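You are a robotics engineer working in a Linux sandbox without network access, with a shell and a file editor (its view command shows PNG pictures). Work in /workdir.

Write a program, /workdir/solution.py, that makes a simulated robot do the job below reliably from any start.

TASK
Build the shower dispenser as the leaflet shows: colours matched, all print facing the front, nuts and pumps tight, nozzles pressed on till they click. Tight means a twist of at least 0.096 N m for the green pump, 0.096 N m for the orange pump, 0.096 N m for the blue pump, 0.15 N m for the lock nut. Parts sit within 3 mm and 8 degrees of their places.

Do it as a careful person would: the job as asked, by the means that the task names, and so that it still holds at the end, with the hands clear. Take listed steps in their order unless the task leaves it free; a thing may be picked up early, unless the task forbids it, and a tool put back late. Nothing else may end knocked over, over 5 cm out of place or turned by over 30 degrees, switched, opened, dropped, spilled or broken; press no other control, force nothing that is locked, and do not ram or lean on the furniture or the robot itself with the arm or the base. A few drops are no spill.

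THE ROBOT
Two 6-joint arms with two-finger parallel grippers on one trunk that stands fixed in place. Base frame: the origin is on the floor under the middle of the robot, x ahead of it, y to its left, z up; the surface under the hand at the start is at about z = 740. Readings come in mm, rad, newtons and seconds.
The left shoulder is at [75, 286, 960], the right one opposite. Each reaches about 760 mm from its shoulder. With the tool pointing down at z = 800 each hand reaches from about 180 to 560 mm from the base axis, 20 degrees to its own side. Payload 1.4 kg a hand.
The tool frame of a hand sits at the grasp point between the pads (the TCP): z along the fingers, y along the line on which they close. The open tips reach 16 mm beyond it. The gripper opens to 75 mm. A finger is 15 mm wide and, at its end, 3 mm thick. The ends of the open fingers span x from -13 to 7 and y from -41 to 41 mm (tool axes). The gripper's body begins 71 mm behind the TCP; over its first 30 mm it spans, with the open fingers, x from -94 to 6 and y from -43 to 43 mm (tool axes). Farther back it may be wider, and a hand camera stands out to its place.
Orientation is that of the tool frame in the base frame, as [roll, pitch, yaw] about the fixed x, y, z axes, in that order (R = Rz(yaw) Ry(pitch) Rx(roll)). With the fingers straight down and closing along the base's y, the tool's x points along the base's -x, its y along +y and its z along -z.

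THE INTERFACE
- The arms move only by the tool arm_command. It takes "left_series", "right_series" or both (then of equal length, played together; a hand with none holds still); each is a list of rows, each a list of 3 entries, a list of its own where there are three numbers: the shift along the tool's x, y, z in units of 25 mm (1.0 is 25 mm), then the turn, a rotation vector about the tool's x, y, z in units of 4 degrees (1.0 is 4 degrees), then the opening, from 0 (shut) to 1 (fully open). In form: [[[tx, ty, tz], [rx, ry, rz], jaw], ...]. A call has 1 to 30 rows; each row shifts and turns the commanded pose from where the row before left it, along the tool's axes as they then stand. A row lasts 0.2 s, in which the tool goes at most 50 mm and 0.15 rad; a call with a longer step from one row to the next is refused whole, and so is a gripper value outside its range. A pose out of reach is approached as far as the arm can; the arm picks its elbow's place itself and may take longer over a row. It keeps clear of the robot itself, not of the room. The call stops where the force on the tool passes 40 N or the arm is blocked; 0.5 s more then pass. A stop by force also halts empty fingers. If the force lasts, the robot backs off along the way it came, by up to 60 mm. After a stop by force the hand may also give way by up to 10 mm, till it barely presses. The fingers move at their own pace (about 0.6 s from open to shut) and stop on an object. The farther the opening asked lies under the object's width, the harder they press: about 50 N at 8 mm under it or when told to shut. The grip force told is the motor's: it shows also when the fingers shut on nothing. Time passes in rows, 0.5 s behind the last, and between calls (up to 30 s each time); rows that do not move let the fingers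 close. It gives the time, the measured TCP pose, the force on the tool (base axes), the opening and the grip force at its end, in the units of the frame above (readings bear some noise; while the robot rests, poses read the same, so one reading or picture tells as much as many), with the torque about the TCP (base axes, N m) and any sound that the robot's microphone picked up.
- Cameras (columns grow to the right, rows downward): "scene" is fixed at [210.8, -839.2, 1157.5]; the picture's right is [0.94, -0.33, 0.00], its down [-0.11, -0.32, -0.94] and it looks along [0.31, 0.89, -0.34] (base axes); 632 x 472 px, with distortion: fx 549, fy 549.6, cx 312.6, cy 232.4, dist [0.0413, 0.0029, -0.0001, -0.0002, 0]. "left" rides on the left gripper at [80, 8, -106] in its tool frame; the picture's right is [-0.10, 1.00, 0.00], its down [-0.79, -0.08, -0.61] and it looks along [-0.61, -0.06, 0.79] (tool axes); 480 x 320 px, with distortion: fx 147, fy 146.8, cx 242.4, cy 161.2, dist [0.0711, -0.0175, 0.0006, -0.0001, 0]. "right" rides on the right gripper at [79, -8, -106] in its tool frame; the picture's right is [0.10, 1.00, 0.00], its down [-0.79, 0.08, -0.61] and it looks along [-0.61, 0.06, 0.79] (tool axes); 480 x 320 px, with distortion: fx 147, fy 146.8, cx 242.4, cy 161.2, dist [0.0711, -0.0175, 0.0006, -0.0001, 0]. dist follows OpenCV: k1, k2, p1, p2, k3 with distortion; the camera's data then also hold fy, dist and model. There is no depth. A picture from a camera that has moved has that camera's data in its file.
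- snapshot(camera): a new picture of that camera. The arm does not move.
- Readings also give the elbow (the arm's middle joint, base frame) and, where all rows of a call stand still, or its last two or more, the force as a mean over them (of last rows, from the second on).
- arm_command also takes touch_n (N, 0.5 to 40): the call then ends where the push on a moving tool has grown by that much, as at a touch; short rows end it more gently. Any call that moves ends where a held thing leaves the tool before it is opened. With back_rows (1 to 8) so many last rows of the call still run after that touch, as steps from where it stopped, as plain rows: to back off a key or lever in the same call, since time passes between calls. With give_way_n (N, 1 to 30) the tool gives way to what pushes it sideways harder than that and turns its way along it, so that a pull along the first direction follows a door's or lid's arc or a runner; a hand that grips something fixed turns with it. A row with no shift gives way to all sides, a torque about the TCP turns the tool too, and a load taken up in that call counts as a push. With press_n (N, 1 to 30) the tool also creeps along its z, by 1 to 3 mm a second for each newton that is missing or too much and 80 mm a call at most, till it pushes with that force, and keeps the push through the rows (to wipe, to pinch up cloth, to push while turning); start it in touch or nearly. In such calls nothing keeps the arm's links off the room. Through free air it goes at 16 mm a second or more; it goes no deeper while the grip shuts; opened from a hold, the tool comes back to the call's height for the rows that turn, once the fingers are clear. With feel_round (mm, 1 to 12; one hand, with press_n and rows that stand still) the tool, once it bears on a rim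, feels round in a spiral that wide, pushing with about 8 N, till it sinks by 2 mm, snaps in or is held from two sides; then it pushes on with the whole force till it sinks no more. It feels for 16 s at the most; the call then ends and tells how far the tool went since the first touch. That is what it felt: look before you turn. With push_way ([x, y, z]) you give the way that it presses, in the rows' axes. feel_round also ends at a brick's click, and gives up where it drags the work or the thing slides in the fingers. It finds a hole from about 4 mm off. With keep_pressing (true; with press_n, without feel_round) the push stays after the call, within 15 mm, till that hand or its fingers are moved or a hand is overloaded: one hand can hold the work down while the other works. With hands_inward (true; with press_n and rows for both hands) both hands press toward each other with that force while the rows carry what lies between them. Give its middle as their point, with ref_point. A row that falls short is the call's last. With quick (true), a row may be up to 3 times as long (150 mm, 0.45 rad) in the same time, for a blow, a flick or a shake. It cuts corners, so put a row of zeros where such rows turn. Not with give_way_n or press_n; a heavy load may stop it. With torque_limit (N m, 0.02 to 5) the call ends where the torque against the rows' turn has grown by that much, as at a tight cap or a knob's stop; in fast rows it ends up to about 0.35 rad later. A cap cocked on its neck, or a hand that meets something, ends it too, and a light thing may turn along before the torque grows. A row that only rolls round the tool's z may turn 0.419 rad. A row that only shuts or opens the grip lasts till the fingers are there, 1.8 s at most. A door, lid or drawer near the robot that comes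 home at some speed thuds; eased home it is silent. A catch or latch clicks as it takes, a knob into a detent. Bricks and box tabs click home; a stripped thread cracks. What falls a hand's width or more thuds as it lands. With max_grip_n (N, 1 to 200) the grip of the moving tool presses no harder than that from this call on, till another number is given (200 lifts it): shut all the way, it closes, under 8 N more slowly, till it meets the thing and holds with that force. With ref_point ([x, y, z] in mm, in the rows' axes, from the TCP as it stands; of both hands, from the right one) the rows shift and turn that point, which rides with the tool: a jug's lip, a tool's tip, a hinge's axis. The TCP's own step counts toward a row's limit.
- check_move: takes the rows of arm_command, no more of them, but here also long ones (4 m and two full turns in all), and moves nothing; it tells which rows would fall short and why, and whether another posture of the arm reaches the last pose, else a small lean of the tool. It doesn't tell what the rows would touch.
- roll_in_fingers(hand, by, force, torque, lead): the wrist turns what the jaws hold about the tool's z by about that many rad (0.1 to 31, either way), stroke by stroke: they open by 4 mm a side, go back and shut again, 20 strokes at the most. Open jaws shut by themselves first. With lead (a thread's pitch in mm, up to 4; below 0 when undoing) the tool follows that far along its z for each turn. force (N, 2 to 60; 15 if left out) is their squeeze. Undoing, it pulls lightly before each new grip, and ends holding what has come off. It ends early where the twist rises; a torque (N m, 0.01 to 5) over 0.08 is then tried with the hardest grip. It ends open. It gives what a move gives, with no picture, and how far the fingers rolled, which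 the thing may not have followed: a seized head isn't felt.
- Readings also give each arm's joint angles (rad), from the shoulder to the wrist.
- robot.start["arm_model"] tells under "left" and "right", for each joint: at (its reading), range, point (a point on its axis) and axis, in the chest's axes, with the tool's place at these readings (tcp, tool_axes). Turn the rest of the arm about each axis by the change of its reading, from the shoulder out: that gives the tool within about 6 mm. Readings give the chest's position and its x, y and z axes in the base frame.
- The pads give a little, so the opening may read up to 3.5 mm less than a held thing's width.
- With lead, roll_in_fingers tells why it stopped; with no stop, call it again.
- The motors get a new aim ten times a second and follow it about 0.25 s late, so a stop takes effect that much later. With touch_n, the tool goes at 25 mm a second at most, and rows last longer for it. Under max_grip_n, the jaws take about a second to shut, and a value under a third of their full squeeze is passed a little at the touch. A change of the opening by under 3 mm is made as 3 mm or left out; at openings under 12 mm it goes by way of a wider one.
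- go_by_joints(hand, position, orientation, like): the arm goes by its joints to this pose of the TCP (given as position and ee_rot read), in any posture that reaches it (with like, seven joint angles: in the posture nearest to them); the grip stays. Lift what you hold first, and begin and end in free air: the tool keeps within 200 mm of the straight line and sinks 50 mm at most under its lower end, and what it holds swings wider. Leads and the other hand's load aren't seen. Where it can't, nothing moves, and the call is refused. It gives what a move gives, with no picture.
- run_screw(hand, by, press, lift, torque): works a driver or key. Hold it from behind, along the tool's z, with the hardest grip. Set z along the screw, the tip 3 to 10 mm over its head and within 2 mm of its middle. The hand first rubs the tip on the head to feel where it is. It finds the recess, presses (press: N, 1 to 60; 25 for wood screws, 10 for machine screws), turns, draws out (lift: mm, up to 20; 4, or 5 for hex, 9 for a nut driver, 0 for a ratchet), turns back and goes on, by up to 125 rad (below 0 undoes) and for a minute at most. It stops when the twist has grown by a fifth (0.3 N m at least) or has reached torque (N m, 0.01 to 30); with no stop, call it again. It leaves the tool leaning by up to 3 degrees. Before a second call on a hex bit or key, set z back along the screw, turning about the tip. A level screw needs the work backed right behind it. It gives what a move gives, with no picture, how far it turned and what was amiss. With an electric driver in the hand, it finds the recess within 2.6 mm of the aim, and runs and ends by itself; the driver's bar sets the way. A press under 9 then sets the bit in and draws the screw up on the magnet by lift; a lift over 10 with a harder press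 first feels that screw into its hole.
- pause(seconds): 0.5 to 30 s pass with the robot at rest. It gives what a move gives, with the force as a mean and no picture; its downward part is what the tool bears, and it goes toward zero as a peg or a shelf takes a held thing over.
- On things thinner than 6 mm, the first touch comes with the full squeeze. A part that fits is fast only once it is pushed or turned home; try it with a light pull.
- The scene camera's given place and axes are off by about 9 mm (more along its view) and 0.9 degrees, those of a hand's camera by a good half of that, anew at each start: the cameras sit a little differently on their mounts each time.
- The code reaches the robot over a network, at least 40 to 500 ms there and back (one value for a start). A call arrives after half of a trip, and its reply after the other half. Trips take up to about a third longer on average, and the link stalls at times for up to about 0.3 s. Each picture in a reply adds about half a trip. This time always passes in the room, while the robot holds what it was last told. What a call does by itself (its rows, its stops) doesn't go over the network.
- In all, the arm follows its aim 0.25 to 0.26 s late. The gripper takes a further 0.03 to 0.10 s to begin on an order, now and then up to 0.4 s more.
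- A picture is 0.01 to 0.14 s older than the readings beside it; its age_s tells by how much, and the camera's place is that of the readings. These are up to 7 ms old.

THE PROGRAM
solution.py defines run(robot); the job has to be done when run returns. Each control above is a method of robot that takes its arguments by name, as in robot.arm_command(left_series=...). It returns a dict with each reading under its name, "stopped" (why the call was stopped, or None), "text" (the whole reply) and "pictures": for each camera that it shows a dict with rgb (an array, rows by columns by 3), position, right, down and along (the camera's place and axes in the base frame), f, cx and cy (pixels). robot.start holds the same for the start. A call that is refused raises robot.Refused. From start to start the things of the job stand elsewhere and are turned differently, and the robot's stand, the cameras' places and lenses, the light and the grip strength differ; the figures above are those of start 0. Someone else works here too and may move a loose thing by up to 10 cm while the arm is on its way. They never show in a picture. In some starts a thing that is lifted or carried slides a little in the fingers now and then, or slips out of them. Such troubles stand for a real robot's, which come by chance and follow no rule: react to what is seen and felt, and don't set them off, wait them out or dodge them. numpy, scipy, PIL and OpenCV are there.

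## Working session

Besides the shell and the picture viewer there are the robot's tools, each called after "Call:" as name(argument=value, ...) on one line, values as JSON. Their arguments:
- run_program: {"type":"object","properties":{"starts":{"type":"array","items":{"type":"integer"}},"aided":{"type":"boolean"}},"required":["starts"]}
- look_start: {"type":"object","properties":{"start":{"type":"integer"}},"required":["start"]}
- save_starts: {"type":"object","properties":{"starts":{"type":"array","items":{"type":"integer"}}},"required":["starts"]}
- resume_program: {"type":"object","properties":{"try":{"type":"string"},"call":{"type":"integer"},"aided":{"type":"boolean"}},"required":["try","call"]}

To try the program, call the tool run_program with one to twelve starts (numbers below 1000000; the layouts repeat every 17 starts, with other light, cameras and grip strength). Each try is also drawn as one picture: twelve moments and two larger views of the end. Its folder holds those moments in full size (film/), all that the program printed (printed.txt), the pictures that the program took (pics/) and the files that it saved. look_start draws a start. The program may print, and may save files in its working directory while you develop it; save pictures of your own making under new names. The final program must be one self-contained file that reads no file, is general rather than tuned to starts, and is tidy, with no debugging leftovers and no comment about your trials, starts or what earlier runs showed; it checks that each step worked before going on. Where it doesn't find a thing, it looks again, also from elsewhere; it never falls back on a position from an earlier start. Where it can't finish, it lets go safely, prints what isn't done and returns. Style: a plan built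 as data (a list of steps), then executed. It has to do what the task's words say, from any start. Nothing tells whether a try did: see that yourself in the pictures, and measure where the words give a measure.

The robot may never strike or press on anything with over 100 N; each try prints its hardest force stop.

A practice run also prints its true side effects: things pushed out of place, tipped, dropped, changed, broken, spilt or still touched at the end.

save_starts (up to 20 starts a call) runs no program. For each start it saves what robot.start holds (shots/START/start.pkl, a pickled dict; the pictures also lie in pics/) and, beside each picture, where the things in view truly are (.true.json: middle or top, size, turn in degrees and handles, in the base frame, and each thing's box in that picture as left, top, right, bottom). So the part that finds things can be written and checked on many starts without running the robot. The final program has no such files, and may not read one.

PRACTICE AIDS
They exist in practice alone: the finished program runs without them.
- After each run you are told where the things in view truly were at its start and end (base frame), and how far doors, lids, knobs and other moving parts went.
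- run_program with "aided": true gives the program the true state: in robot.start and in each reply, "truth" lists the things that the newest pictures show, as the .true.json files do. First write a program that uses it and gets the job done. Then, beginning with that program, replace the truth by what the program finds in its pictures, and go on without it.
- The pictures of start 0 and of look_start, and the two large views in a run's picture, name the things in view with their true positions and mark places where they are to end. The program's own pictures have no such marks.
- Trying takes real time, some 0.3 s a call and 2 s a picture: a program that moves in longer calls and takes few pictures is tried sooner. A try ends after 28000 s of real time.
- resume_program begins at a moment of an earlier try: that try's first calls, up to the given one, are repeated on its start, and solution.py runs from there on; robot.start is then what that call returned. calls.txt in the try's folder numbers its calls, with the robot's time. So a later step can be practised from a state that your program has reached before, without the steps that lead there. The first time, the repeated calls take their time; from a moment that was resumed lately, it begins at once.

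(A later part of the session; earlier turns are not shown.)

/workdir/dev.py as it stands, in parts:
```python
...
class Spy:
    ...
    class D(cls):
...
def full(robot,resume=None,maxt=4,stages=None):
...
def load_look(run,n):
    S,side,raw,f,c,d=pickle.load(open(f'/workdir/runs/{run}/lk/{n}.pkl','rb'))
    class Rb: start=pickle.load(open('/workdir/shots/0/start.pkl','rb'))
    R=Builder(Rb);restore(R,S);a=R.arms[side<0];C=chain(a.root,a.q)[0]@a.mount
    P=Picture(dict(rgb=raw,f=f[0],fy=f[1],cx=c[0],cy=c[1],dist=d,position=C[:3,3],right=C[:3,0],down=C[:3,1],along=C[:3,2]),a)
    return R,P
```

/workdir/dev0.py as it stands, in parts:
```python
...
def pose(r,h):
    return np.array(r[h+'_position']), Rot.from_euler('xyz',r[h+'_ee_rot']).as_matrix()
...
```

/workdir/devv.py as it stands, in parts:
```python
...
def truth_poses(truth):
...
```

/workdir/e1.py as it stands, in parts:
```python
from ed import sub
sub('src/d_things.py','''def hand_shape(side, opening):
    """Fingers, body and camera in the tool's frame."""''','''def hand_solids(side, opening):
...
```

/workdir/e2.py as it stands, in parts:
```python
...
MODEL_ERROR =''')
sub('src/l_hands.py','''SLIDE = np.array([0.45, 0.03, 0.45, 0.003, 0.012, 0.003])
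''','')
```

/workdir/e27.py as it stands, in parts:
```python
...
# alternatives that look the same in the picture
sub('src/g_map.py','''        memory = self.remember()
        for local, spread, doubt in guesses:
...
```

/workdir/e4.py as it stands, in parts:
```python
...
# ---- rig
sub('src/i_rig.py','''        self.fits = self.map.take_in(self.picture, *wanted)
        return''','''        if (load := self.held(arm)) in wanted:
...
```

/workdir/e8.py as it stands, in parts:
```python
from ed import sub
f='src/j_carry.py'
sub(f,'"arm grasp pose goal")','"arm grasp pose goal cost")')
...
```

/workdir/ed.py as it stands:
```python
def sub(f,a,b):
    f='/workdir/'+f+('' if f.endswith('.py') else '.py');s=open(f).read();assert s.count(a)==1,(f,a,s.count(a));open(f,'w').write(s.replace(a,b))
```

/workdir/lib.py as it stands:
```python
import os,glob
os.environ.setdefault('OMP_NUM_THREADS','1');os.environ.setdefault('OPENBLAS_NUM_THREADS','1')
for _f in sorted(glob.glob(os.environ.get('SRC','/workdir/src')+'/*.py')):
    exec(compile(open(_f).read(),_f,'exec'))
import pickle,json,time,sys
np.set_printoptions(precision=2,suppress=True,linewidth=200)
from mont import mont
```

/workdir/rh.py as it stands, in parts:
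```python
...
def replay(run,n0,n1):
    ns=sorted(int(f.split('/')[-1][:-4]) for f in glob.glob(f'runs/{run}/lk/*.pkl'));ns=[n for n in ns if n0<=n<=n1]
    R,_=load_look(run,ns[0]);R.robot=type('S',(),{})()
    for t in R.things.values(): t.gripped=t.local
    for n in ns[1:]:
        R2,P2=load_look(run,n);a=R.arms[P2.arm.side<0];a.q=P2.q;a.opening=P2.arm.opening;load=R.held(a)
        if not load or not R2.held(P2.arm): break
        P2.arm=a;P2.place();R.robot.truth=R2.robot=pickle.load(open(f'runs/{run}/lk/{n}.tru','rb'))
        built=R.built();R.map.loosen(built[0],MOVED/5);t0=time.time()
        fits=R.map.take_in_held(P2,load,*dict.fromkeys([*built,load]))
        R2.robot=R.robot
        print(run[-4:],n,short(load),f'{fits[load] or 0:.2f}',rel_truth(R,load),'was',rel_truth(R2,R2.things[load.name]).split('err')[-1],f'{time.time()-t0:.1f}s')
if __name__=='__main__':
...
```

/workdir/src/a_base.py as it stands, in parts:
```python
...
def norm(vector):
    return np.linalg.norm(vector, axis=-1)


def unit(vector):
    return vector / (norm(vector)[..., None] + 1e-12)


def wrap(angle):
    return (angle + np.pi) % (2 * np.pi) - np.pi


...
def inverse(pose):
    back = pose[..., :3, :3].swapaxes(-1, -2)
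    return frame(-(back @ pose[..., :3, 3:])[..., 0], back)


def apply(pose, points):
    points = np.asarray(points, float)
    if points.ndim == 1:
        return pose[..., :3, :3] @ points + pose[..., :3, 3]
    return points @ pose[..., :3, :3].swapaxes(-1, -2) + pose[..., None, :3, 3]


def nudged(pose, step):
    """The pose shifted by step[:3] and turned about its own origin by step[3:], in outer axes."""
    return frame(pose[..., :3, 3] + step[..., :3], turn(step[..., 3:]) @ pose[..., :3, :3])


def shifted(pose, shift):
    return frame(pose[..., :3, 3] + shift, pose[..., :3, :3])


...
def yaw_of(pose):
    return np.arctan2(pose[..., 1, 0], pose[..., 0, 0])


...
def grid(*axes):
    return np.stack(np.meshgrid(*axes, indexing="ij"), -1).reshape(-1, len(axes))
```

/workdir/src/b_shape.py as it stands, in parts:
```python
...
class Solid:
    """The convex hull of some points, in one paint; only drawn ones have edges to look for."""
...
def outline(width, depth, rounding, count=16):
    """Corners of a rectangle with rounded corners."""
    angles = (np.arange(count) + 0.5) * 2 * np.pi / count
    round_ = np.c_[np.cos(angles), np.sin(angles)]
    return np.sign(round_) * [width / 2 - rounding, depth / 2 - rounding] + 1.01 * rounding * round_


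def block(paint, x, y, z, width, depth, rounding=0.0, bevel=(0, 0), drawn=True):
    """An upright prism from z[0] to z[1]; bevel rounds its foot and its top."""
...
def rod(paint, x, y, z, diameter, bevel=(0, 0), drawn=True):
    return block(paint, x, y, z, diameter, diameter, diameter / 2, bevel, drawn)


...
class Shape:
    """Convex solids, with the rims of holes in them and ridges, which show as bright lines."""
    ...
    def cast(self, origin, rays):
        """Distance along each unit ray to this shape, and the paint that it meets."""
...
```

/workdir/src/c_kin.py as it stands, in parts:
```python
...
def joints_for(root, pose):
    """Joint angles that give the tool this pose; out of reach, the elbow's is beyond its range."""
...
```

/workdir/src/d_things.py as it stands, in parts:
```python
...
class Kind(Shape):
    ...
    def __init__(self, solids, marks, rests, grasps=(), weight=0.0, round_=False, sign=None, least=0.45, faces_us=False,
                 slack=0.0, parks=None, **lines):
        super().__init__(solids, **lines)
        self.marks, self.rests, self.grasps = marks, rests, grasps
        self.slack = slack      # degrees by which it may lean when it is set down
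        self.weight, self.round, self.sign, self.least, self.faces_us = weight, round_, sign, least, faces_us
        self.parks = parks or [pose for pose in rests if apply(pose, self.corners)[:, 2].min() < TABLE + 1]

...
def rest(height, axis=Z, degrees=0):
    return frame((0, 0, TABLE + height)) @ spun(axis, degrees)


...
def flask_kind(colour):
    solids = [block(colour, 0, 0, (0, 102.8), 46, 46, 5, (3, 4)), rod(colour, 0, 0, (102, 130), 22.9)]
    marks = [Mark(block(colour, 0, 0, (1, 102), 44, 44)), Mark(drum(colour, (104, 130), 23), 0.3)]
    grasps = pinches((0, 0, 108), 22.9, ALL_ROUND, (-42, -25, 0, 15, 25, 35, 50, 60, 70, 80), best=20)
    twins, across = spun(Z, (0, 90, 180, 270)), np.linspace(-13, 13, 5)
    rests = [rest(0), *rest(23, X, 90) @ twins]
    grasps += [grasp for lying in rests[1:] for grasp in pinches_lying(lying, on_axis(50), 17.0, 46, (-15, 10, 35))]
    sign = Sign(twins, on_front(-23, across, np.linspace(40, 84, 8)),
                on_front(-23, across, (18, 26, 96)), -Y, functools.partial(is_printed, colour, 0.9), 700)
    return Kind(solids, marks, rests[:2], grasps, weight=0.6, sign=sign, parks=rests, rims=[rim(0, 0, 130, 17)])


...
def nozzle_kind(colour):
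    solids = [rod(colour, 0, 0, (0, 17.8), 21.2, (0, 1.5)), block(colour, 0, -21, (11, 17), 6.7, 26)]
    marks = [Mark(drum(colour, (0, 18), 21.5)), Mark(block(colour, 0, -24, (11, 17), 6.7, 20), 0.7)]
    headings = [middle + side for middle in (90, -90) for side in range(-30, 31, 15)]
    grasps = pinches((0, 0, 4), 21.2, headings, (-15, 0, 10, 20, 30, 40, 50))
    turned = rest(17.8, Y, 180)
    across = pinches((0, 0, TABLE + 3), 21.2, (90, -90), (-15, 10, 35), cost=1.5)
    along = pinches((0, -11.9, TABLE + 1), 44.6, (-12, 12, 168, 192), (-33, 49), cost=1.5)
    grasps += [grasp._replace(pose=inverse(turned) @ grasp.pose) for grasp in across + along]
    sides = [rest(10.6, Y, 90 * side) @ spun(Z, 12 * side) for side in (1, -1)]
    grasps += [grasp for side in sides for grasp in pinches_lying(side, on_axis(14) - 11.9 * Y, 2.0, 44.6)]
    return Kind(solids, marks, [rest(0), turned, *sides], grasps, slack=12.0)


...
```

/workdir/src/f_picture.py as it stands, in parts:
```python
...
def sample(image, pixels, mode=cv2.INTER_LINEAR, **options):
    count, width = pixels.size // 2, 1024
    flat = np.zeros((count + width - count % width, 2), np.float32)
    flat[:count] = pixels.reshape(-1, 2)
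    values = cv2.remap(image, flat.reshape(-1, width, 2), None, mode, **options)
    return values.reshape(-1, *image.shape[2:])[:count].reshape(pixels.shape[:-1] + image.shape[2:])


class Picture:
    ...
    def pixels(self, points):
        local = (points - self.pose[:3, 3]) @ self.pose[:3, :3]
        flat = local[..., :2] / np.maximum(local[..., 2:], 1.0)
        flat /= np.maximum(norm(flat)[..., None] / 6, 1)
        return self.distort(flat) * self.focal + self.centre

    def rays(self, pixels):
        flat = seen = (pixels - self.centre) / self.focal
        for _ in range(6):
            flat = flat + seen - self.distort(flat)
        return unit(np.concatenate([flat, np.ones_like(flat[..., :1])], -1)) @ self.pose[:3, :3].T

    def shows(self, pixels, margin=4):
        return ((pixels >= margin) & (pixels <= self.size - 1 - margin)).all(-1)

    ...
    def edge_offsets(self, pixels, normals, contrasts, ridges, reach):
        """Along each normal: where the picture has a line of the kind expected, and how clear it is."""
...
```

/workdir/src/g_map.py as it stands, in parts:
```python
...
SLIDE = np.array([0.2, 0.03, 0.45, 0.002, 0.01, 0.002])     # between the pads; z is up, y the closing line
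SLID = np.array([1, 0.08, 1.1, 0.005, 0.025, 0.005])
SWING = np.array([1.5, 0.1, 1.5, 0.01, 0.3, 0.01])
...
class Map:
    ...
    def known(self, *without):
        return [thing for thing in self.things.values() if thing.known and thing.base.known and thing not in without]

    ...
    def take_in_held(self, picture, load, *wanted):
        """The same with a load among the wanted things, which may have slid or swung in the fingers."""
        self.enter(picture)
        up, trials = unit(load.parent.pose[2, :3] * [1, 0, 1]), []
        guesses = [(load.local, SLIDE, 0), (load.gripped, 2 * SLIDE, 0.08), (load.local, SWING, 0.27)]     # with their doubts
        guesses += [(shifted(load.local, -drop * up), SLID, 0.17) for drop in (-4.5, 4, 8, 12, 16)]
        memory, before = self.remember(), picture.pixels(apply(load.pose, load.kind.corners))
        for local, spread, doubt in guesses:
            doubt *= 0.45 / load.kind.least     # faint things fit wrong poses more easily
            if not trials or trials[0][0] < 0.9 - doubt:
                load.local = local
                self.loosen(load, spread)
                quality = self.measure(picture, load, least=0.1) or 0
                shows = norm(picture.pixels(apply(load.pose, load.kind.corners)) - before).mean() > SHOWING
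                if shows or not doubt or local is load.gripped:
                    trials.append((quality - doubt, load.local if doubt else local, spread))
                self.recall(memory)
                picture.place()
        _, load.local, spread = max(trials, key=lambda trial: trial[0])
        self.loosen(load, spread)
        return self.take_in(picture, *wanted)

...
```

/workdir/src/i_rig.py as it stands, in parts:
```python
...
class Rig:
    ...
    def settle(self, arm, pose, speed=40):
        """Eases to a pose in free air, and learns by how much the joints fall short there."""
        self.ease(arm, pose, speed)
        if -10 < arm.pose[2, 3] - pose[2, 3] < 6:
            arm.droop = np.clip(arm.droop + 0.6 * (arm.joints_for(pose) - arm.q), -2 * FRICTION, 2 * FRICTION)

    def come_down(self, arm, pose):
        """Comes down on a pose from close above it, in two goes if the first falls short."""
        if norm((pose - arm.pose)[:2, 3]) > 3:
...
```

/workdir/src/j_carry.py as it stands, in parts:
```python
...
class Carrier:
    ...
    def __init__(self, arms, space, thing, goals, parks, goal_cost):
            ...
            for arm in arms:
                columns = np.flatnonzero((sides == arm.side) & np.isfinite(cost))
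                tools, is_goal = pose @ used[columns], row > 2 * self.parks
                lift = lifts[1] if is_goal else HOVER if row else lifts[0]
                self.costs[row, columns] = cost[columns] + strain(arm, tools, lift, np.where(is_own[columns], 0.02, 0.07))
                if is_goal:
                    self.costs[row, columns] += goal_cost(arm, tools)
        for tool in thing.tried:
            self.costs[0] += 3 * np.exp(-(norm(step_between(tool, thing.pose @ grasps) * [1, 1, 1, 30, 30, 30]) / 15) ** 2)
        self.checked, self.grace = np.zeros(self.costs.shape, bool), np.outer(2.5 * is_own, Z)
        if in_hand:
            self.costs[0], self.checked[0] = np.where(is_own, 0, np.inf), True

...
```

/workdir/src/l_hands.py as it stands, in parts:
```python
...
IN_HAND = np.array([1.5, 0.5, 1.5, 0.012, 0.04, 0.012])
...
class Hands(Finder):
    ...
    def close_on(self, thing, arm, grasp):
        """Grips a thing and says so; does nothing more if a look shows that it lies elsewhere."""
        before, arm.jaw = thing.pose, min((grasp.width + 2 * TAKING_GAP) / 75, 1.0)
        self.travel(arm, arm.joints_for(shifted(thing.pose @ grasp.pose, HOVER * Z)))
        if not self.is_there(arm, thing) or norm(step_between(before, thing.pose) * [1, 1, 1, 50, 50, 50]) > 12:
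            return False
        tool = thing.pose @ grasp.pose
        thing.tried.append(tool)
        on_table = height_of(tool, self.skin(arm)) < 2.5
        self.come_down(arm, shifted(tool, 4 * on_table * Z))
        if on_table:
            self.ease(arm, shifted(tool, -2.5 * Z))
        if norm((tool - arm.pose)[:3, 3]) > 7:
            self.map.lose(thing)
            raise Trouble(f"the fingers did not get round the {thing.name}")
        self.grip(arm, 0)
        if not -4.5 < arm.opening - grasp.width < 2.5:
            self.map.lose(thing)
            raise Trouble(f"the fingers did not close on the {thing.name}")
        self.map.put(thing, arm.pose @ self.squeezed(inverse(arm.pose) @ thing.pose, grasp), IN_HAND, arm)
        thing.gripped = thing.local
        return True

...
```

View /workdir/v/m.png

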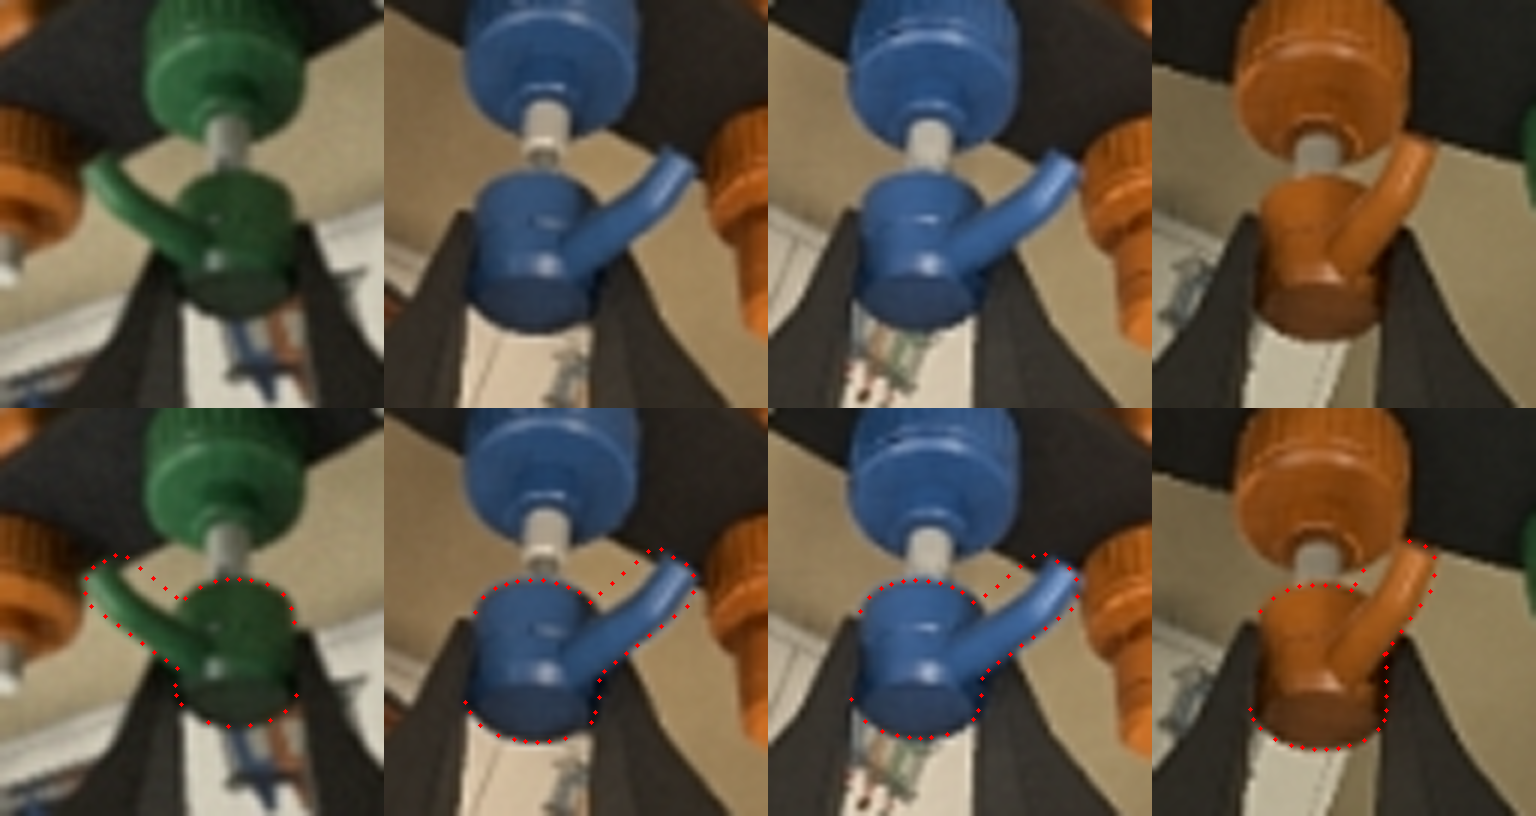

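```bash
cd /workdir; pkill -f ty.py; cat src/b_shape.py; grep -n "def truth_poses" -A28 devv.py lib.py lay.py dev0.py 2>/dev/null | head -60; python3 -c "
import pickle
T=pickle.load(open('runs/035_start1075/lk/481.tru','rb'))
print([x for x in T if 'nozzle' in x['name']])
import json,glob
print([x for x in json.load(open(glob.glob('shots/0/pics/*scene.true.json')[0])) if 'nozzle' in str(x)][:2] if isinstance(json.load(open(glob.glob('shots/0/pics/*scene.true.json')[0])),list) else 'dict')
"
```

```text
# ---------------------------------------------------------------- shapes

class Solid:
    """The convex hull of some points, in one paint; only drawn ones have edges to look for."""

    def __init__(self, points, paint, drawn=True):
        hull = ConvexHull(points)
        self.paint, self.drawn = paint, drawn
        self.corners = hull.points[hull.vertices]
        self.planes = np.unique(hull.equations.round(5), axis=0)
        self.centre = (hull.min_bound + hull.max_bound) / 2
        self.radius = norm(self.corners - self.centre).max()
        self.triangles = hull.points[hull.simplices]
        normals = hull.equations[:, :3]
        self.edges = np.array([
            [*hull.points[np.delete(hull.simplices[face], k)], normals[face], normals[other]]
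            for face, others in enumerate(hull.neighbors) for k, other in enumerate(others)
            if face < other and normals[face] @ normals[other] < 0.9999])

    def skin(self, spacing):
        """Points all over the surface, about this far apart."""
        points = [self.corners]
        for a, b, c in self.triangles:
            count = int(max(norm(b - a), norm(c - a)) / spacing * 1.5) + 2
            shares = grid(*[np.linspace(0, 1, count)] * 2)
            points.append(a + shares[shares.sum(1) < 1.001] @ [b - a, c - a])
        points = np.vstack(points)
        return points[np.unique((points / spacing).round(), axis=0, return_index=True)[1]]


def outline(width, depth, rounding, count=16):
    """Corners of a rectangle with rounded corners."""
    angles = (np.arange(count) + 0.5) * 2 * np.pi / count
    round_ = np.c_[np.cos(angles), np.sin(angles)]
    return np.sign(round_) * [width / 2 - rounding, depth / 2 - rounding] + 1.01 * rounding * round_


def block(paint, x, y, z, width, depth, rounding=0.0, bevel=(0, 0), drawn=True):
    """An upright prism from z[0] to z[1]; bevel rounds its foot and its top."""
    points = []
    for height, sign, size in zip(z, (1, -1), bevel):
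        for inset, rise in ((size, 0), (0.3 * size, 0.3 * size), (0, size)):
            edge = outline(width - 2 * inset, depth - 2 * inset, max(rounding - inset, 0))
            points += [[x + a, y + b, height + sign * rise] for a, b in edge]
    return Solid(np.unique(points, axis=0), paint, drawn)


def rod(paint, x, y, z, diameter, bevel=(0, 0), drawn=True):
    return block(paint, x, y, z, diameter, diameter, diameter / 2, bevel, drawn)


def drum(paint, z, diameter):
    """A coarse rod, for marks."""
    return Solid([[x, y, height] for x, y in outline(diameter, diameter, diameter / 2, 8) for height in z], paint)


def loop(points, z):
    """A closed line on an upward face, in the form of a solid's edges."""
    points = np.c_[points, np.full(len(points), z)]
    return np.array([[a, b, Z, Z] for a, b in zip(points, np.roll(points, 1, 0))])


def rim(x, y, z, diameter):
    return loop(outline(diameter, diameter, diameter / 2) + [x, y], z)


def subdivide(start, end, counts):
    """So many points evenly along each line, with the number of the line that each lies on."""
    line = np.repeat(np.arange(len(start)), counts)
    shares = (np.arange(len(line)) - (np.cumsum(counts) - counts)[line] + 0.5) / counts[line]
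    return start[line] + (end - start)[line] * shares[:, None], line


class Shape:
    """Convex solids, with the rims of holes in them and ridges, which show as bright lines."""
    EDGE, RIM, RIDGE = range(3)

    def __init__(self, solids, rims=(), ridges=()):
        self.solids = solids
        self.corners = np.vstack([solid.corners for solid in solids])
        self.middle = (self.corners.min(0) + self.corners.max(0)) / 2
        self.radius = norm(self.corners - self.middle).max()
        self.centres = np.array([solid.centre for solid in solids])
        self.radii = np.array([solid.radius for solid in solids])
        self.paints = np.array([PAINTS.index(solid.paint) for solid in solids])
        groups = [solid.edges for solid in solids if solid.drawn], rims, ridges
        self.edges = np.vstack([np.zeros((0, 4, 3)), *itertools.chain(*groups)])
        self.styles = np.repeat(np.arange(3), [sum(map(len, group)) for group in groups])

    def cast(self, origin, rays):
        """Distance along each unit ray to this shape, and the paint that it meets."""
        depth, paint = np.full(len(rays), np.inf), np.zeros(len(rays), int)
        to_centre = self.centres - origin
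        reach = np.sqrt(np.maximum((to_centre ** 2).sum(1) - self.radii ** 2, 0))
        near = rays @ to_centre.T >= np.where(reach > 0, reach, -np.inf)
        for k in np.flatnonzero(near.any(0)):
            rows, planes = np.flatnonzero(near[:, k]), self.solids[k].planes
            slope = rays[rows] @ planes[:, :3].T
            slope[slope == 0] = 1e-12
            cross = -(planes[:, :3] @ origin + planes[:, 3]) / slope
            enter = np.where(slope < 0, cross, -np.inf).max(1)
            leave = np.where(slope > 0, cross, np.inf).min(1)
            hit = (enter < leave) & (enter > 0) & (enter < depth[rows])
            depth[rows[hit]], paint[rows[hit]] = enter[hit], self.paints[k]
        return depth, paint

    def lines(self, eye):
        """Ends and style of the lines that may show from the eye: contours, creases, rims and ridges."""
        start, end, first, second = self.edges.transpose(1, 0, 2)
        faces = [((eye - start) * normal).sum(1) > 0 for normal in (first, second)]
        sharp = ((first * second).sum(1) < 0.5) | (self.styles != self.EDGE)
        keep = (faces[0] != faces[1]) | (sharp & faces[0])
        return start[keep], end[keep], self.styles[keep]


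class Mark:
    """A box or a drum of one paint, with pairs of probes across its edges."""
    LEVELS = np.array([0.12, 0.35, 0.8])

    def __init__(self, solid, share=1.0, holes=()):
        self.paint, self.centre, self.share = solid.paint, solid.centre, share
        size = np.sort(np.ptp(solid.corners, axis=0))
        start, end, *faces = solid.edges.transpose(1, 0, 2)
        counts = np.ceil(norm(end - start) / max(size[2] / 8, size[1] / 2)).astype(int)
        self.points, line = subdivide(start, end, counts)
        self.faces, self.lengths = np.array(faces)[:, line], (norm(end - start) / counts)[line]
        outward = unit(self.faces.sum(0)) * min(size[1] / 2, 25)
        for (x, y, z, diameter), way in itertools.product(holes, (X, Y, -X, -Y)):
            self.points = np.vstack([self.points, [x, y, z] + way * diameter / 2])
            self.faces = np.concatenate([self.faces, [[Z], [-Z]]], 1)
            self.lengths, outward = np.r_[self.lengths, diameter * 0.8], np.vstack([outward, -way * 9])
        self.probes = self.points + np.multiply.outer(np.outer([-1, 1], self.LEVELS), outward)
devv.py:10:def truth_poses(truth):
devv.py-11-    out={};nuts=['first nut','second nut']
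devv.py-12-    for t in truth:
devv.py-13-        T=frame([*t['centre'][:2],t['foot_top_z'][0]],about(Z,t['yaw']*DEG));n=t['name'].replace('dispenser ','').replace('lock ','')
devv.py-14-        if 'nozzle' in n: T=T@frame([0,11.5,0])
devv.py-15-        if n=='nut':
devv.py-16-            if not nuts: continue
devv.py-17-            n=nuts.pop(0)
devv.py-18-        out[n]=T
devv.py-19-    return out
devv.py-20-def all_truth(st):
devv.py-21-    T={}
devv.py-22-    for c in ('scene','left','right'):
devv.py-23-        for t in json.load(open(f'/workdir/shots/{st%17}/pics/000_{c}.true.json'))['things']: T[(t['name'],tuple(t['centre']))]=t
devv.py-24-    return truth_poses(T.values())
devv.py-25-def overlay(M,P,things=None,sc=2,hand=True,crop=None):
devv.py-26-    im=cv2.resize(P.raw[...,::-1],None,fx=sc,fy=sc,interpolation=cv2.INTER_CUBIC)
devv.py-27-    def dots(u,c):
devv.py-28-        for x,y in ((u[P.shows(u,1)]+.5)*sc-.5).round().astype(int): im[y,x]=c
devv.py-29-    for t in things or M.known():
devv.py-30-        e=M.edge_points(P,t);dots(P.pixels(apply(t.pose,e[0])),(255,0,255))
devv.py-31-    if hand:
devv.py-32-        a,b,_=P.hand.lines(apply(inverse(P.tool),P.pose[:3,3]));pts=(a[:,None]+(b-a)[:,None]*np.linspace(0,1,25)[:,None]).reshape(-1,3)
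devv.py-33-        pts=pts[pts[:,2]>-90];dots(P.pixels(apply(P.tool,pts)),(0,255,255))
devv.py-34-    if crop: im=im[crop[1]*sc:crop[3]*sc,crop[0]*sc:crop[2]*sc]
devv.py-35-    return im
devv.py-36-def errors(M,T,show=True):
devv.py-37-    names=[n for n in T if n in M.things and M.things[n].known]
devv.py-38-    T=dict(T)
[{'name': 'green nozzle', 'centre': [429.0, 57.0, 918.0], 'size': [22.0, 45.0, 19.0], 'yaw': -88.0, 'tilt': 1, 'foot_top_z': [909.0, 928.0]}, {'name': 'orange nozzle', 'centre': [416.0, -473.0, 749.0], 'size': [22.0, 45.0, 19.0], 'yaw': 62.0, 'tilt': 0, 'foot_top_z': [740.0, 759.0]}, {'name': 'blue nozzle', 'centre': [521.0, -245.0, 749.0], 'size': [22.0, 45.0, 19.0], 'yaw': -108.0, 'tilt': 0, 'foot_top_z': [740.0, 759.0]}]
dict
```

```bash
cd /workdir; cat src/f_picture.py | sed -n 1,125p; cat > nz.py <<'EOF'
from dev import *
import glob,re
S=[]
for run in sorted(glob.glob('runs/035_*')):
    seen=0;lastn=-9
    for l in open(run+'/log.txt'):
        m=re.match(r'\[(\d+)\|\d+\]\s+look (.) .*?([gob])noz:(\.\d+) true\[([^]]*)\]y(-?\d+)t(\d+)',l)
        if not m or float(m[4])<.55 or int(m[7])>2: continue
        n=int(m[1])
        if n-lastn<3 and seen>=2: lastn=n;continue
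        seen=seen+1 if n-lastn<16 else 0;lastn=n
        if seen>3: continue
        R,P=load_look(run[5:],n);name={'g':'green','o':'orange','b':'blue'}[m[3]];t=R.things[name+' nozzle']
        T=pickle.load(open(f'{run}/lk/{n}.tru','rb'));c=[x for x in T if x['name']==t.name]
        TP=truth_poses(T)
        if not c or 'stand' not in TP: continue
        yaw=c[0]['yaw']*DEG-yaw_of(TP['stand'])+yaw_of(R.things['stand'].pose)
        S.append((run[5:],n,t.name,yaw,t.parent in R.arms,norm(P.pose[:3,3]-t.middle),wrap(yaw_of(t.pose)-yaw)/DEG))
pickle.dump(S,open('v/nz.pkl','wb'));print(len(S),sum(s[4] for s in S),np.percentile([s[5] for s in S],[10,50,90]))
for h in (0,1): print(h,np.sqrt(np.mean([s[6]**2 for s in S if s[4]==h])))
EOF
time python3 nz.py
```

```text
# ---------------------------------------------------------------- pictures

HUES = {"table": (0.14, -0.33), "grey": (0.05, -0.13), "wood": (0.31, -0.56),
        "green": (-0.42, -0.54), "orange": (0.56, -0.92), "blue": (-0.33, 0.27)}
COARSE = 3


def hue_of(rgb):
    logs = np.log(cv2.GaussianBlur(rgb.astype(np.float32), (0, 0), 0.6) + 2)
    return logs[..., ::2] - logs[..., 1:2]


def contrast(first, second):
    """Colour weights that rise from one paint to the other, or zeros where the sign is open."""
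    if "black" in (first, second):
        return np.full(3, ((first == "black") - (second == "black")) / 3)
    if first == second or not {first, second} & set(COLOURS):
        return np.zeros(3)
    return unit(unit(SHADES[PAINTS.index(second)]) - unit(SHADES[PAINTS.index(first)]))


CONTRASTS = np.array([[contrast(first, second) for second in PAINTS] for first in PAINTS])


def sample(image, pixels, mode=cv2.INTER_LINEAR, **options):
    count, width = pixels.size // 2, 1024
    flat = np.zeros((count + width - count % width, 2), np.float32)
    flat[:count] = pixels.reshape(-1, 2)
    values = cv2.remap(image, flat.reshape(-1, width, 2), None, mode, **options)
    return values.reshape(-1, *image.shape[2:])[:count].reshape(pixels.shape[:-1] + image.shape[2:])


class Picture:
    """One picture of a hand's camera, with its lens and the arm's posture at that moment."""

    def __init__(self, data, arm):
        self.arm, self.hand = arm, Shape(hand_solids(arm.side, arm.opening)[:-2])
        self.q = joints_for(arm.root, camera_pose(data) @ inverse(arm.mount))
        self.raw = np.asarray(data["rgb"], np.uint8)
        self.size = np.array(self.raw.shape[1::-1])
        self.focal = np.array([data["f"], data.get("fy", data["f"])])
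        self.centre = np.array([data["cx"], data["cy"]])
        self.dist = np.asarray(data.get("dist", np.zeros(5)), float)
        self.place()
        if arm.tint is None:
            arm.tint = self.table_tint()
        self.likeness = self.sort_paints(self.raw * arm.tint)

    def place(self):
        self.pose, self.tool = self.arm.camera_at(self.q), self.arm.tool_at(self.q)

    def table_tint(self):
        """The gains that give the table its usual hue in this camera."""
        pixels = self.pixels(grid(np.arange(220, 600, 6), np.arange(-500, 500, 6), [TABLE]))
        pixels = pixels[self.shows(pixels)]
        hues = sample(hue_of(self.raw), pixels[~self.cast(pixels, [])[2]])
        mode = np.median(hues, 0)
        for radius in (0.12, 0.08, 0.05, 0.05):
            mode = np.median(hues[norm(hues - mode) < radius], 0)
        return np.exp(np.insert(HUES["table"] - mode, 1, 0)).astype(np.float32)

    def sort_paints(self, rgb):
        """For each paint, how much each pixel looks like it, from -100 to 100."""
        hues = hue_of(rgb)
        gaps = {name: norm(hues - np.float32(hue)) for name, hue in HUES.items()}
        lead = {name: (np.min([gaps[other] for other in gaps if other != name], 0) - gaps[name]) / 0.08
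                for name in gaps}
        lead["orange"] = np.minimum(-0.58 - hues[..., 1], hues[..., 0] - 0.25) / 0.08
        lead["blue"] = (hues[..., 1] - hues[..., 0] + 0.03) / 0.1
        level = np.median(rgb[..., 1][lead["table"] > 0.5]) if (lead["table"] > 0.5).any() else 170
        light = rgb.max(-1) / level
        for colour in (*COLOURS, "wood"):
            lead[colour] = np.minimum(lead[colour], (light - 0.1) / 0.08)
        lead["black"] = (0.42 - light) / 0.15
        pale = np.maximum(lead["grey"], (light / cv2.blur(light + 0.01, (15, 15)) - 1.12) / 0.08)
        lead["white"] = cv2.dilate(np.minimum(pale, (light - 0.6) / 0.1), np.ones((2, 2)))
        lead["grey"] = np.maximum(lead["grey"], (0.15 - light) / 0.08)
        self.gain = self.arm.tint * np.float32(170 / level)
        return {name: (100 * np.clip(value, -1, 1)).astype(np.int8) for name, value in lead.items()}

    def distort(self, flat):
        k1, k2, p1, p2, k3 = self.dist
        x, y = flat[..., 0], flat[..., 1]
        r2 = x * x + y * y
        held = np.minimum(r2, 4.0)
        radial = 1 + held * (k1 + held * (k2 + held * k3))
        return np.stack([x * radial + 2 * p1 * x * y + p2 * (r2 + 2 * x * x),
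                         y * radial + p1 * (r2 + 2 * y * y) + 2 * p2 * x * y], -1)

    def pixels(self, points):
        local = (points - self.pose[:3, 3]) @ self.pose[:3, :3]
        flat = local[..., :2] / np.maximum(local[..., 2:], 1.0)
        flat /= np.maximum(norm(flat)[..., None] / 6, 1)
        return self.distort(flat) * self.focal + self.centre

    def rays(self, pixels):
        flat = seen = (pixels - self.centre) / self.focal
        for _ in range(6):
            flat = flat + seen - self.distort(flat)
        return unit(np.concatenate([flat, np.ones_like(flat[..., :1])], -1)) @ self.pose[:3, :3].T

    def shows(self, pixels, margin=4):
        return ((pixels >= margin) & (pixels <= self.size - 1 - margin)).all(-1)

    def cast(self, pixels, things):
        """What the hand and these things put at these pixels: distance, paint, and whether it is the hand."""
        rays = self.rays(pixels).reshape(-1, 3)
        depth, paint, hand = np.full(len(rays), 5000.0), np.zeros(len(rays), int), np.zeros(len(rays), bool)
        for shape, pose in [(thing.kind, thing.pose) for thing in things] + [(self.hand, self.tool)]:
            far, painted = shape.cast(apply(inverse(pose), self.pose[:3, 3]), rays @ pose[:3, :3])
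            nearer = far < depth
            depth[nearer], paint[nearer], hand[nearer] = far[nearer], painted[nearer], shape is self.hand
        return [value.reshape(pixels.shape[:-1]) for value in (depth, paint, hand)]

    def edge_offsets(self, pixels, normals, contrasts, ridges, reach):
        """Along each normal: where the picture has a line of the kind expected, and how clear it is."""
        steps = np.arange(-np.ceil(3 * reach) - 2.5, np.ceil(3 * reach) + 2.6, 0.5)
        line, along = pixels[:, None] + normals[:, None] * steps[:, None], normals[:, None, ::-1] * [1, -1]
        rgb = self.raw * self.gain
        profile = sum(sample(rgb, line + k * along, borderMode=cv2.BORDER_REPLICATE) for k in (-1, 0, 1)) / 3
        rise = profile[:, 5:-3] - profile[:, 3:-5]
        answer = np.where(contrasts.any(1)[:, None], (rise * contrasts[:, None]).sum(-1), 0.4 * norm(rise))
        answer[ridges] = 0.5 * (profile[:, 4:-4] - (profile[:, 8:] + profile[:, :-8]) / 2)[ridges].mean(-1)
405 291 [128.27 138.05 170.34]
0 2.4558359432695136
1 2.3838441085212407
real	1m56.710s
user	1m54.931s
sys	0m1.275s
```

```bash
cd /workdir; cat > nz2.py <<'EOF'
from dev import *
S=pickle.load(open('v/nz.pkl','rb'));D=[]
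for run,n,name,yaw,held,dist,e in S[::2]:
    R,P=load_look(run,n);t=R.things[name]
    pose=nudged(t.pose,np.r_[0,0,0,0,0,-e*DEG])
    D.append((P,pose,name,held,[ (o.kind,o.pose) for o in R.map.known(t) if norm(o.middle-t.middle)<o.kind.radius+60 and o.name.split()[0]==name.split()[0]]))
# capsules fitted to the edges
def silhouette(P,pose,a,b,r,n=6):
    eye=apply(inverse(pose),P.pose[:3,3]);pts=a+np.linspace(.08,.92,n)[:,None]*(b-a);side=unit(np.cross(b-a,pts-eye))
    p=np.vstack([pts+r*side,pts-r*side]);out=np.vstack([side,-side]);return p,out
head=Shape([rod('green',0,0,(0,17.8),21.2,(0,1.5))])
def model(v):
    r,z0,y1,z1,y2,z2=v;return [(np.array([0,-10.,z0]),np.array([0,-y1,z1])),(np.array([0,-y1,z1]),np.array([0,-y2,z2]))],r
def points(P,pose,v):
    segs,r=model(v);L=[silhouette(P,pose,a,b,r) for a,b in segs];return np.vstack([l[0] for l in L]),np.vstack([l[1] for l in L])
v=np.array([3,13.5,24,13.5,32,10.])
for it,reach in enumerate([3,2,1.5,1.2,1,1]):
    A=[];B=[];W=[]
    for P,pose,name,held,near in D:
        p,out=points(P,pose,v);px=P.pixels(apply(pose,p));nm=unit(P.pixels(apply(pose,p+.1*out))-px)
        o=px+2*nm;rays=P.rays(o);ok=P.shows(o)
        for k,ps in [(head,pose)]+near: ok&=~np.isfinite(k.cast(apply(inverse(ps),P.pose[:3,3]),rays@ps[:3,:3])[0])
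        ok&=~P.cast(o,[])[2]
        if not ok.any(): continue
        c=np.tile(CONTRASTS[PAINTS.index(name.split()[0]),0],(len(px),1))
        off,cl=P.edge_offsets(px,nm,c,np.zeros(len(px),bool),reach)
        J=np.array([((P.pixels(apply(pose,points(P,pose,v+.05*e)[0]))-px)*nm).sum(1)/.05 for e in np.eye(6)]).T
        A.append(J[ok]);B.append(off[ok]);W.append(cl[ok])
    A=np.vstack(A);B=np.concatenate(B);W=np.concatenate(W);d=np.zeros(6)
    for _ in range(4):
        w=W/(1+((B-A@d)/reach)**2)**2;d=np.linalg.solve(A.T*w@A+np.diag([1,1,30,1,30,1]),A.T*w@B)
    v=v+d;print(v.round(2),len(B),W.mean().round(2),np.sqrt(np.average((B-A@d)**2,weights=w)).round(2))
# carving
ys,zs,xs=np.arange(-40,14,.5),np.arange(-2,24,.5),np.arange(-14,14,.5)
def view(G):
    s=0;c=0
    for P,pose,name,held,near in D:
        px=P.pixels(apply(pose,G));ok=P.shows(px);s=s+ok*(sample(P.likeness[name.split()[0]].astype(np.float32),px)>0);c=c+ok
    return s/np.maximum(c,1)
side=view(np.c_[np.zeros(len(ys)*len(zs)),grid(ys,zs)]).reshape(len(ys),len(zs)).T[::-1]
top=view(np.c_[grid(xs,ys),np.full(len(ys)*len(xs),13.)]).reshape(len(xs),len(ys))
im=np.vstack([side,top]);cv2.imwrite('v/m.png',cv2.resize((np.clip((im-.5)*2,0,1)*255).astype(np.uint8),None,fx=6,fy=6,interpolation=0))
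EOF
time python3 nz2.py
```

```text
[ 3.   14.49 24.46 14.71 31.97 12.03] 2613 0.97 0.59
[ 3.   14.62 24.68 14.59 31.93 12.28] 2560 0.97 0.51
[ 2.98 14.67 24.86 14.56 31.9  12.31] 2593 0.97 0.45
[ 2.97 14.7  25.01 14.54 31.88 12.29] 2611 0.96 0.41
[ 2.96 14.73 25.13 14.53 31.86 12.26] 2623 0.96 0.38
[ 2.96 14.72 25.25 14.53 31.83 12.24] 2647 0.96 0.38
real	1m5.420s
user	1m4.081s
sys	0m0.962s
```

```bash
cd /workdir; cat > e28.py <<'EOF'
from ed import sub
sub('src/b_shape.py','''def drum(paint''','''def tube(paint, start, end, diameter):
    """A rod between two points that lie in the plane x = 0."""
    ring = outline(diameter, diameter, diameter / 2, 12) @ [X, np.cross(X, unit(np.subtract(end, start)))]
    return Solid(np.vstack([start + ring, end + ring]), paint)


def drum(paint''')
sub('src/d_things.py','''    solids = [rod(colour, 0, 0, (0, 17.8), 21.2, (0, 1.5)), block(colour, 0, -21, (11, 17), 6.7, 26)]
''','''    solids = [rod(colour, 0, 0, (0, 17.8), 21.2, (0, 1.5)), tube(colour, (0, -8, 14.7), (0, -26, 14.5), 6),
              tube(colour, (0, -24.8, 14.7), (0, -33, 11.8), 6)]
''')
EOF
python3 e28.py; sed -i 's/for run in sorted(glob.glob(.runs\/035_\*.)):/for run in sorted(glob.glob("runs\/035_*"))[eval(sys.argv[3]) if len(sys.argv)>3 else slice(None)]:/' ty.py
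(timeout 560 python3 ty.py nozzle 0.06 "slice(0,5)" > v/ty1.txt 2>&1 &) ; timeout 560 python3 ty.py nozzle 0.06 "slice(5,12)" > v/ty2.txt 2>&1; sleep 3; cat v/ty1.txt v/ty2.txt
```

```text
1072 452gnoz 2.7>-0.2(0.76) 682gnoz 1.8>0.3(0.72) 786onoz 2.9>-0.2(0.76) 1042onoz 0.9>-0.9(0.89) 1182bnoz 1.6>-0.3(0.75)
1073 565gnoz -0.7>0.4(0.67) 632onoz 0.3>2.1(0.87) 728bnoz 1.8>0.1(0.78)
1075 475gnoz -4.2>-0.3(0.81) 599onoz -0.7>1.1(0.81) 673bnoz 4.4>0.7(0.78)
1076 639gnoz 1.4>-0.0(0.69) 673onoz -1.7>1.3(0.84) 853bnoz 4.8>1.3(0.86)
1078 532gnoz 0.3>-0.9(0.78) 576onoz -2.2>1.0(0.84) 845onoz 2.5>0.5(0.87) 934bnoz -0.3>0.5(0.70) 1187bnoz 0.0>-0.9(0.83)
rms new,old [0.85 2.33] max [2.07 4.76]
1079 648gnoz -1.8>1.0(0.76) 906gnoz 1.3>0.4(0.84) 1035onoz 1.6>0.5(0.65) 1255onoz 3.8>-0.7(0.60) 1383bnoz -0.3>0.6(0.62) 1624onoz -2.5>0.2(0.78) 1735onoz -3.8>-0.1(0.80) 1799onoz -3.4>0.1(0.73) 1960bnoz 1.3>1.3(0.88)
1080 651gnoz 3.1>-1.2(0.83) 905gnoz 0.9>-0.7(0.86) 1044onoz -6.1>-1.3(0.82) 1202bnoz -2.3>-0.0(0.79) 1287gnoz -1.5>-0.2(0.68) 1413gnoz -0.2>0.8(0.72) 1645gnoz 0.8>-0.2(0.67)
1081 487gnoz 3.0>0.1(0.81) 534onoz -1.5>0.2(0.84) 796onoz 2.4>-0.4(0.91) 915bnoz 1.8>-0.5(0.87) 1050bnoz 2.1>-0.2(0.81)
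1082 535gnoz -4.0>-0.5(0.68) 580onoz -2.9>0.7(0.79) 843onoz -1.0>1.6(0.83) 976bnoz 4.3>0.4(0.83)
1083 630gnoz 1.4>0.4(0.63) 743onoz -2.7>0.3(0.63) 1083onoz -2.2>-2.2(0.83) 1217onoz 0.8>0.8(0.81)
1084 556gnoz -1.3>-0.1(0.67) 688onoz 1.8>0.4(0.85) 949onoz -2.7>-0.7(0.88) 1031bnoz -2.3>1.2(0.75)
1086 598gnoz -2.8>-0.2(0.62) 746gnoz -0.9>0.6(0.63) 884gnoz -4.8>-0.6(0.85) 1039onoz -1.5>0.6(0.78) 1196onoz 1.3>-1.1(0.65) 1328bnoz 2.2>-0.4(0.75) 1580bnoz 2.8>-0.3(0.71) 1714gnoz -4.1>-0.8(0.83)
rms new,old [0.75 2.61] max [2.25 6.09]
```

```bash
cd /workdir; cat > e28b.py <<'EOF'
from ed import sub
sub('src/d_things.py','''                 slack=0.0, parks=None, **lines):''','''                 slack=0.0, swivel=0.0, parks=None, **lines):''')
sub('src/d_things.py','''        self.weight, self.round,''','''        self.swivel = swivel * np.eye(6)[5]     # how far it may turn about the upright when it is held by a round part
        self.weight, self.round,''')
sub('src/d_things.py','weight=0.6, sign=sign, parks=rests,','weight=0.6, sign=sign, swivel=0.05, parks=rests,')
sub('src/d_things.py','[rest(0), turned, *sides], grasps, slack=12.0)','[rest(0), turned, *sides], grasps, slack=12.0, swivel=0.05)')
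sub('src/g_map.py','''        up, trials = unit(load.parent.pose[2, :3] * [1, 0, 1]), []
        guesses = [(load.local, SLIDE, 0), (load.gripped, 2 * SLIDE, 0.08), (load.local, SWING, 0.27)]     # with their doubts
        guesses += [(shifted(load.local, -drop * up), SLID, 0.17) for drop in (-4.5, 4, 8, 12, 16)]
''','''        up, swivel, trials = unit(load.parent.pose[2, :3] * [1, 0, 1]), load.kind.swivel, []
        guesses = [(load.local, SLIDE + swivel / 6, 0), (load.gripped, 2 * SLIDE + swivel, 0.08)]   # with their doubts
        guesses += [(shifted(load.local, -drop * up), SLID + swivel / 2, 0.17) for drop in (-4.5, 4, 8, 12, 16)]
        guesses += [(load.local, SWING, 0.27)]
''')
sub('src/l_hands.py','grasp), IN_HAND, arm)','grasp), IN_HAND + 0.7 * thing.kind.swivel, arm)')
sub('src/i_rig.py','''            arm.droop = np.clip(arm.droop + 0.6 * (arm.joints_for(pose) - arm.q), -2 * FRICTION, 2 * FRICTION)
''','''            arm.droop = np.clip(arm.droop + 0.6 * (arm.joints_for(pose) - arm.q), -2 * FRICTION, 2 * FRICTION)
        else:
            arm.droop = 0.0
''')
sub('src/j_carry.py','self.costs[0] += 3 * np.exp','self.costs[0] += 5 * np.exp')
EOF
python3 e28b.py
sed -i 's/print(run\[-4:\],n,short(load)/print(run[-4:],n,f"{__import__(chr(116)+chr(121)).yerr(R,load) or 0:.1f}",short(load)/' rh.py
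time python3 rh.py "[('035_start1076',79,125)]"; cat th.py; cat pl.py; grep -n "class .*Trouble\|class Stopped\|class NoGrasp" -A2 src/a_base.py
```

```text
1076 81 0.0 gfla 0.65 true[-62.4,10.8,105]y0t1 err[0.7,-0.2,-0.6] was [0.7,-0.2,-0.6] 0.7s
1076 83 -4.5 gfla 0.56 true[-63.3,7.8,100]y5t1 err[1.2,0.3,-0.7] was [1.2,0.3,-0.7] 0.8s
1076 89 -4.8 gfla 0.00 true[-63.3,7.8,99]y5t2 err[0.6,-0.6,-1.4] was [0.6,-0.6,-1.4] 0.8s
1076 91 -3.8 gfla 0.49 true[-63.4,9.8,102]y5t2 err[1,-0.8,-1.2] was [0.3,-1.2,-1.7] 0.8s
1076 93 -3.5 gfla 0.53 true[-61.3,7.9,101]y6t2 err[0.7,-0.1,-1] was [0,-0.7,-1.6] 1.0s
1076 99 -3.3 gfla 0.52 true[-60.5,11.9,103]y6t3 err[1,-0.6,-0.8] was [1,-0.7,-0.9] 0.9s
1076 101 -3.0 gfla 0.54 true[-63.3,8.8,101]y6t1 err[1.3,-0.1,-0.8] was [1.3,-0.2,-0.9] 0.9s
1076 107 -3.1 gfla 0.50 true[-62.3,6.8,102]y6t2 err[0.1,-1,-1.7] was [0.1,-1.2,-1.7] 0.9s
1076 109 -3.5 gfla 0.49 true[-62.3,7.8,100]y6t3 err[-0.4,-1.9,-0.9] was [-0.4,-2,-0.9] 0.8s
1076 111 -3.5 gfla 0.00 true[-62.3,8.8,103]y6t3 err[-0.5,-1.5,-0.9] was [-0.5,-1.6,-0.9] 0.9s
1076 117 -3.7 gfla 0.00 true[-58.4,11,104]y6t4 err[-1.4,-1.8,-2.4] was [-1.3,-1.8,-2.4] 0.9s
1076 119 -4.2 gfla 0.47 true[-59.3,6.9,100]y6t4 err[-1.1,-1.8,-1.4] was [-1.1,-1.9,-1.4] 0.9s
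1076 121 -3.6 gfla 0.00 true[-59.4,9.9,104]y5t4 err[-1.3,-1.5,-1.8] was [-1.4,-1.6,-1.8] 0.8s
from dev import *
def probe(run,n0,n):
    R,_=load_look(run,n0);R2,P=load_look(run,n);a=R.arms[P.arm.side<0];a.q=P.q;a.opening=P.arm.opening;load=R.held(a)
    P.arm=a;P.place();M=R.map;M.enter(P);mem=M.remember();up=unit(a.pose[2,:3]*[1,0,1]);base=load.local;before=P.pixels(apply(load.pose,load.kind.corners))
    G=[(load.local,SLIDE,0),(load.local,SWING,.27)]+[(shifted(base,-d*up),SLID,.14) for d in(4,8,12,16)]+[(shifted(base,s),SLID,.25) for s in about(Y,np.arange(1,8)*np.pi/4)@(-5*up)]
    for l,sp,d in G:
        load.local=l;M.loosen(load,sp);r=M.measure(P,load,least=.1) or 0
        print(d,f'{r:.2f}',f1(load.local[:3,3]-base[:3,3]),f'px {norm(P.pixels(apply(load.pose,load.kind.corners))-before).mean():.1f}',f1((P.pixels(apply(load.pose,load.kind.corners))-before).mean(0)));M.recall(mem);P.place()
probe(*eval(sys.argv[1]))
import glob,re,sys
import numpy as np
rows=[]
for f in sorted(glob.glob(f'runs/{sys.argv[1]}*/log.txt')):
    L=open(f).read().split('\n');gs=[];part=None
    for i,l in enumerate(L):
        if 'STEP' in l: part=l.split('STEP ')[1]
        m=re.search(r'grope (\d+) at (\S+)',l)
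        if m: gs.append(np.array(eval(m[2])))
        m=re.match(r'\[(\d+)\|\d+\]  play (\S+) true(\S+?)y(\S+)t(\d+) err(\S+)',l)
        if m:
            t=np.array(eval(m[3]));x0={'g':-62,'o':0,'b':62,'f':-106,'s':106}[part[0]]
            if 'nut' in part: off=t-[np.sign(t[0])*106,8,134.5]
            else:
                y=float(m[4])*np.pi/180;off=t-[x0+11.8*np.sin(y),8-11.8*np.cos(y),164.8]
            rows.append((f[14:18],int(m[1]),part,float(m[2]),off,gs[-4:],int(m[5]),'OFFSET' in ' '.join(L[i-4:i])))
if __name__=='__main__':
  for kind in ('nut','nozzle'):
    R=[r for r in rows if kind in r[2]]
    print(kind,len(R))
    on=[r for r in R if np.hypot(*r[4][:2])<2.6 and r[4][2]<1.6];off=[r for r in R if not any(r is x for x in on)]
    print(' on ',np.histogram([r[3] for r in on],np.arange(0,26,1))[0])
    print(' off',np.histogram([r[3] for r in off],np.arange(0,26,1))[0])
22:class Trouble(Exception):
23-    """A step did not go as planned."""
24-
--
26:class Stopped(Trouble):
27-    """The robot ended a move early."""
28-
--
30:class NoGrasp(Trouble):
31-    """No chain of grasps takes a thing to where it is wanted."""
32-
real	0m15.889s
user	0m15.463s
sys	0m0.298s
```

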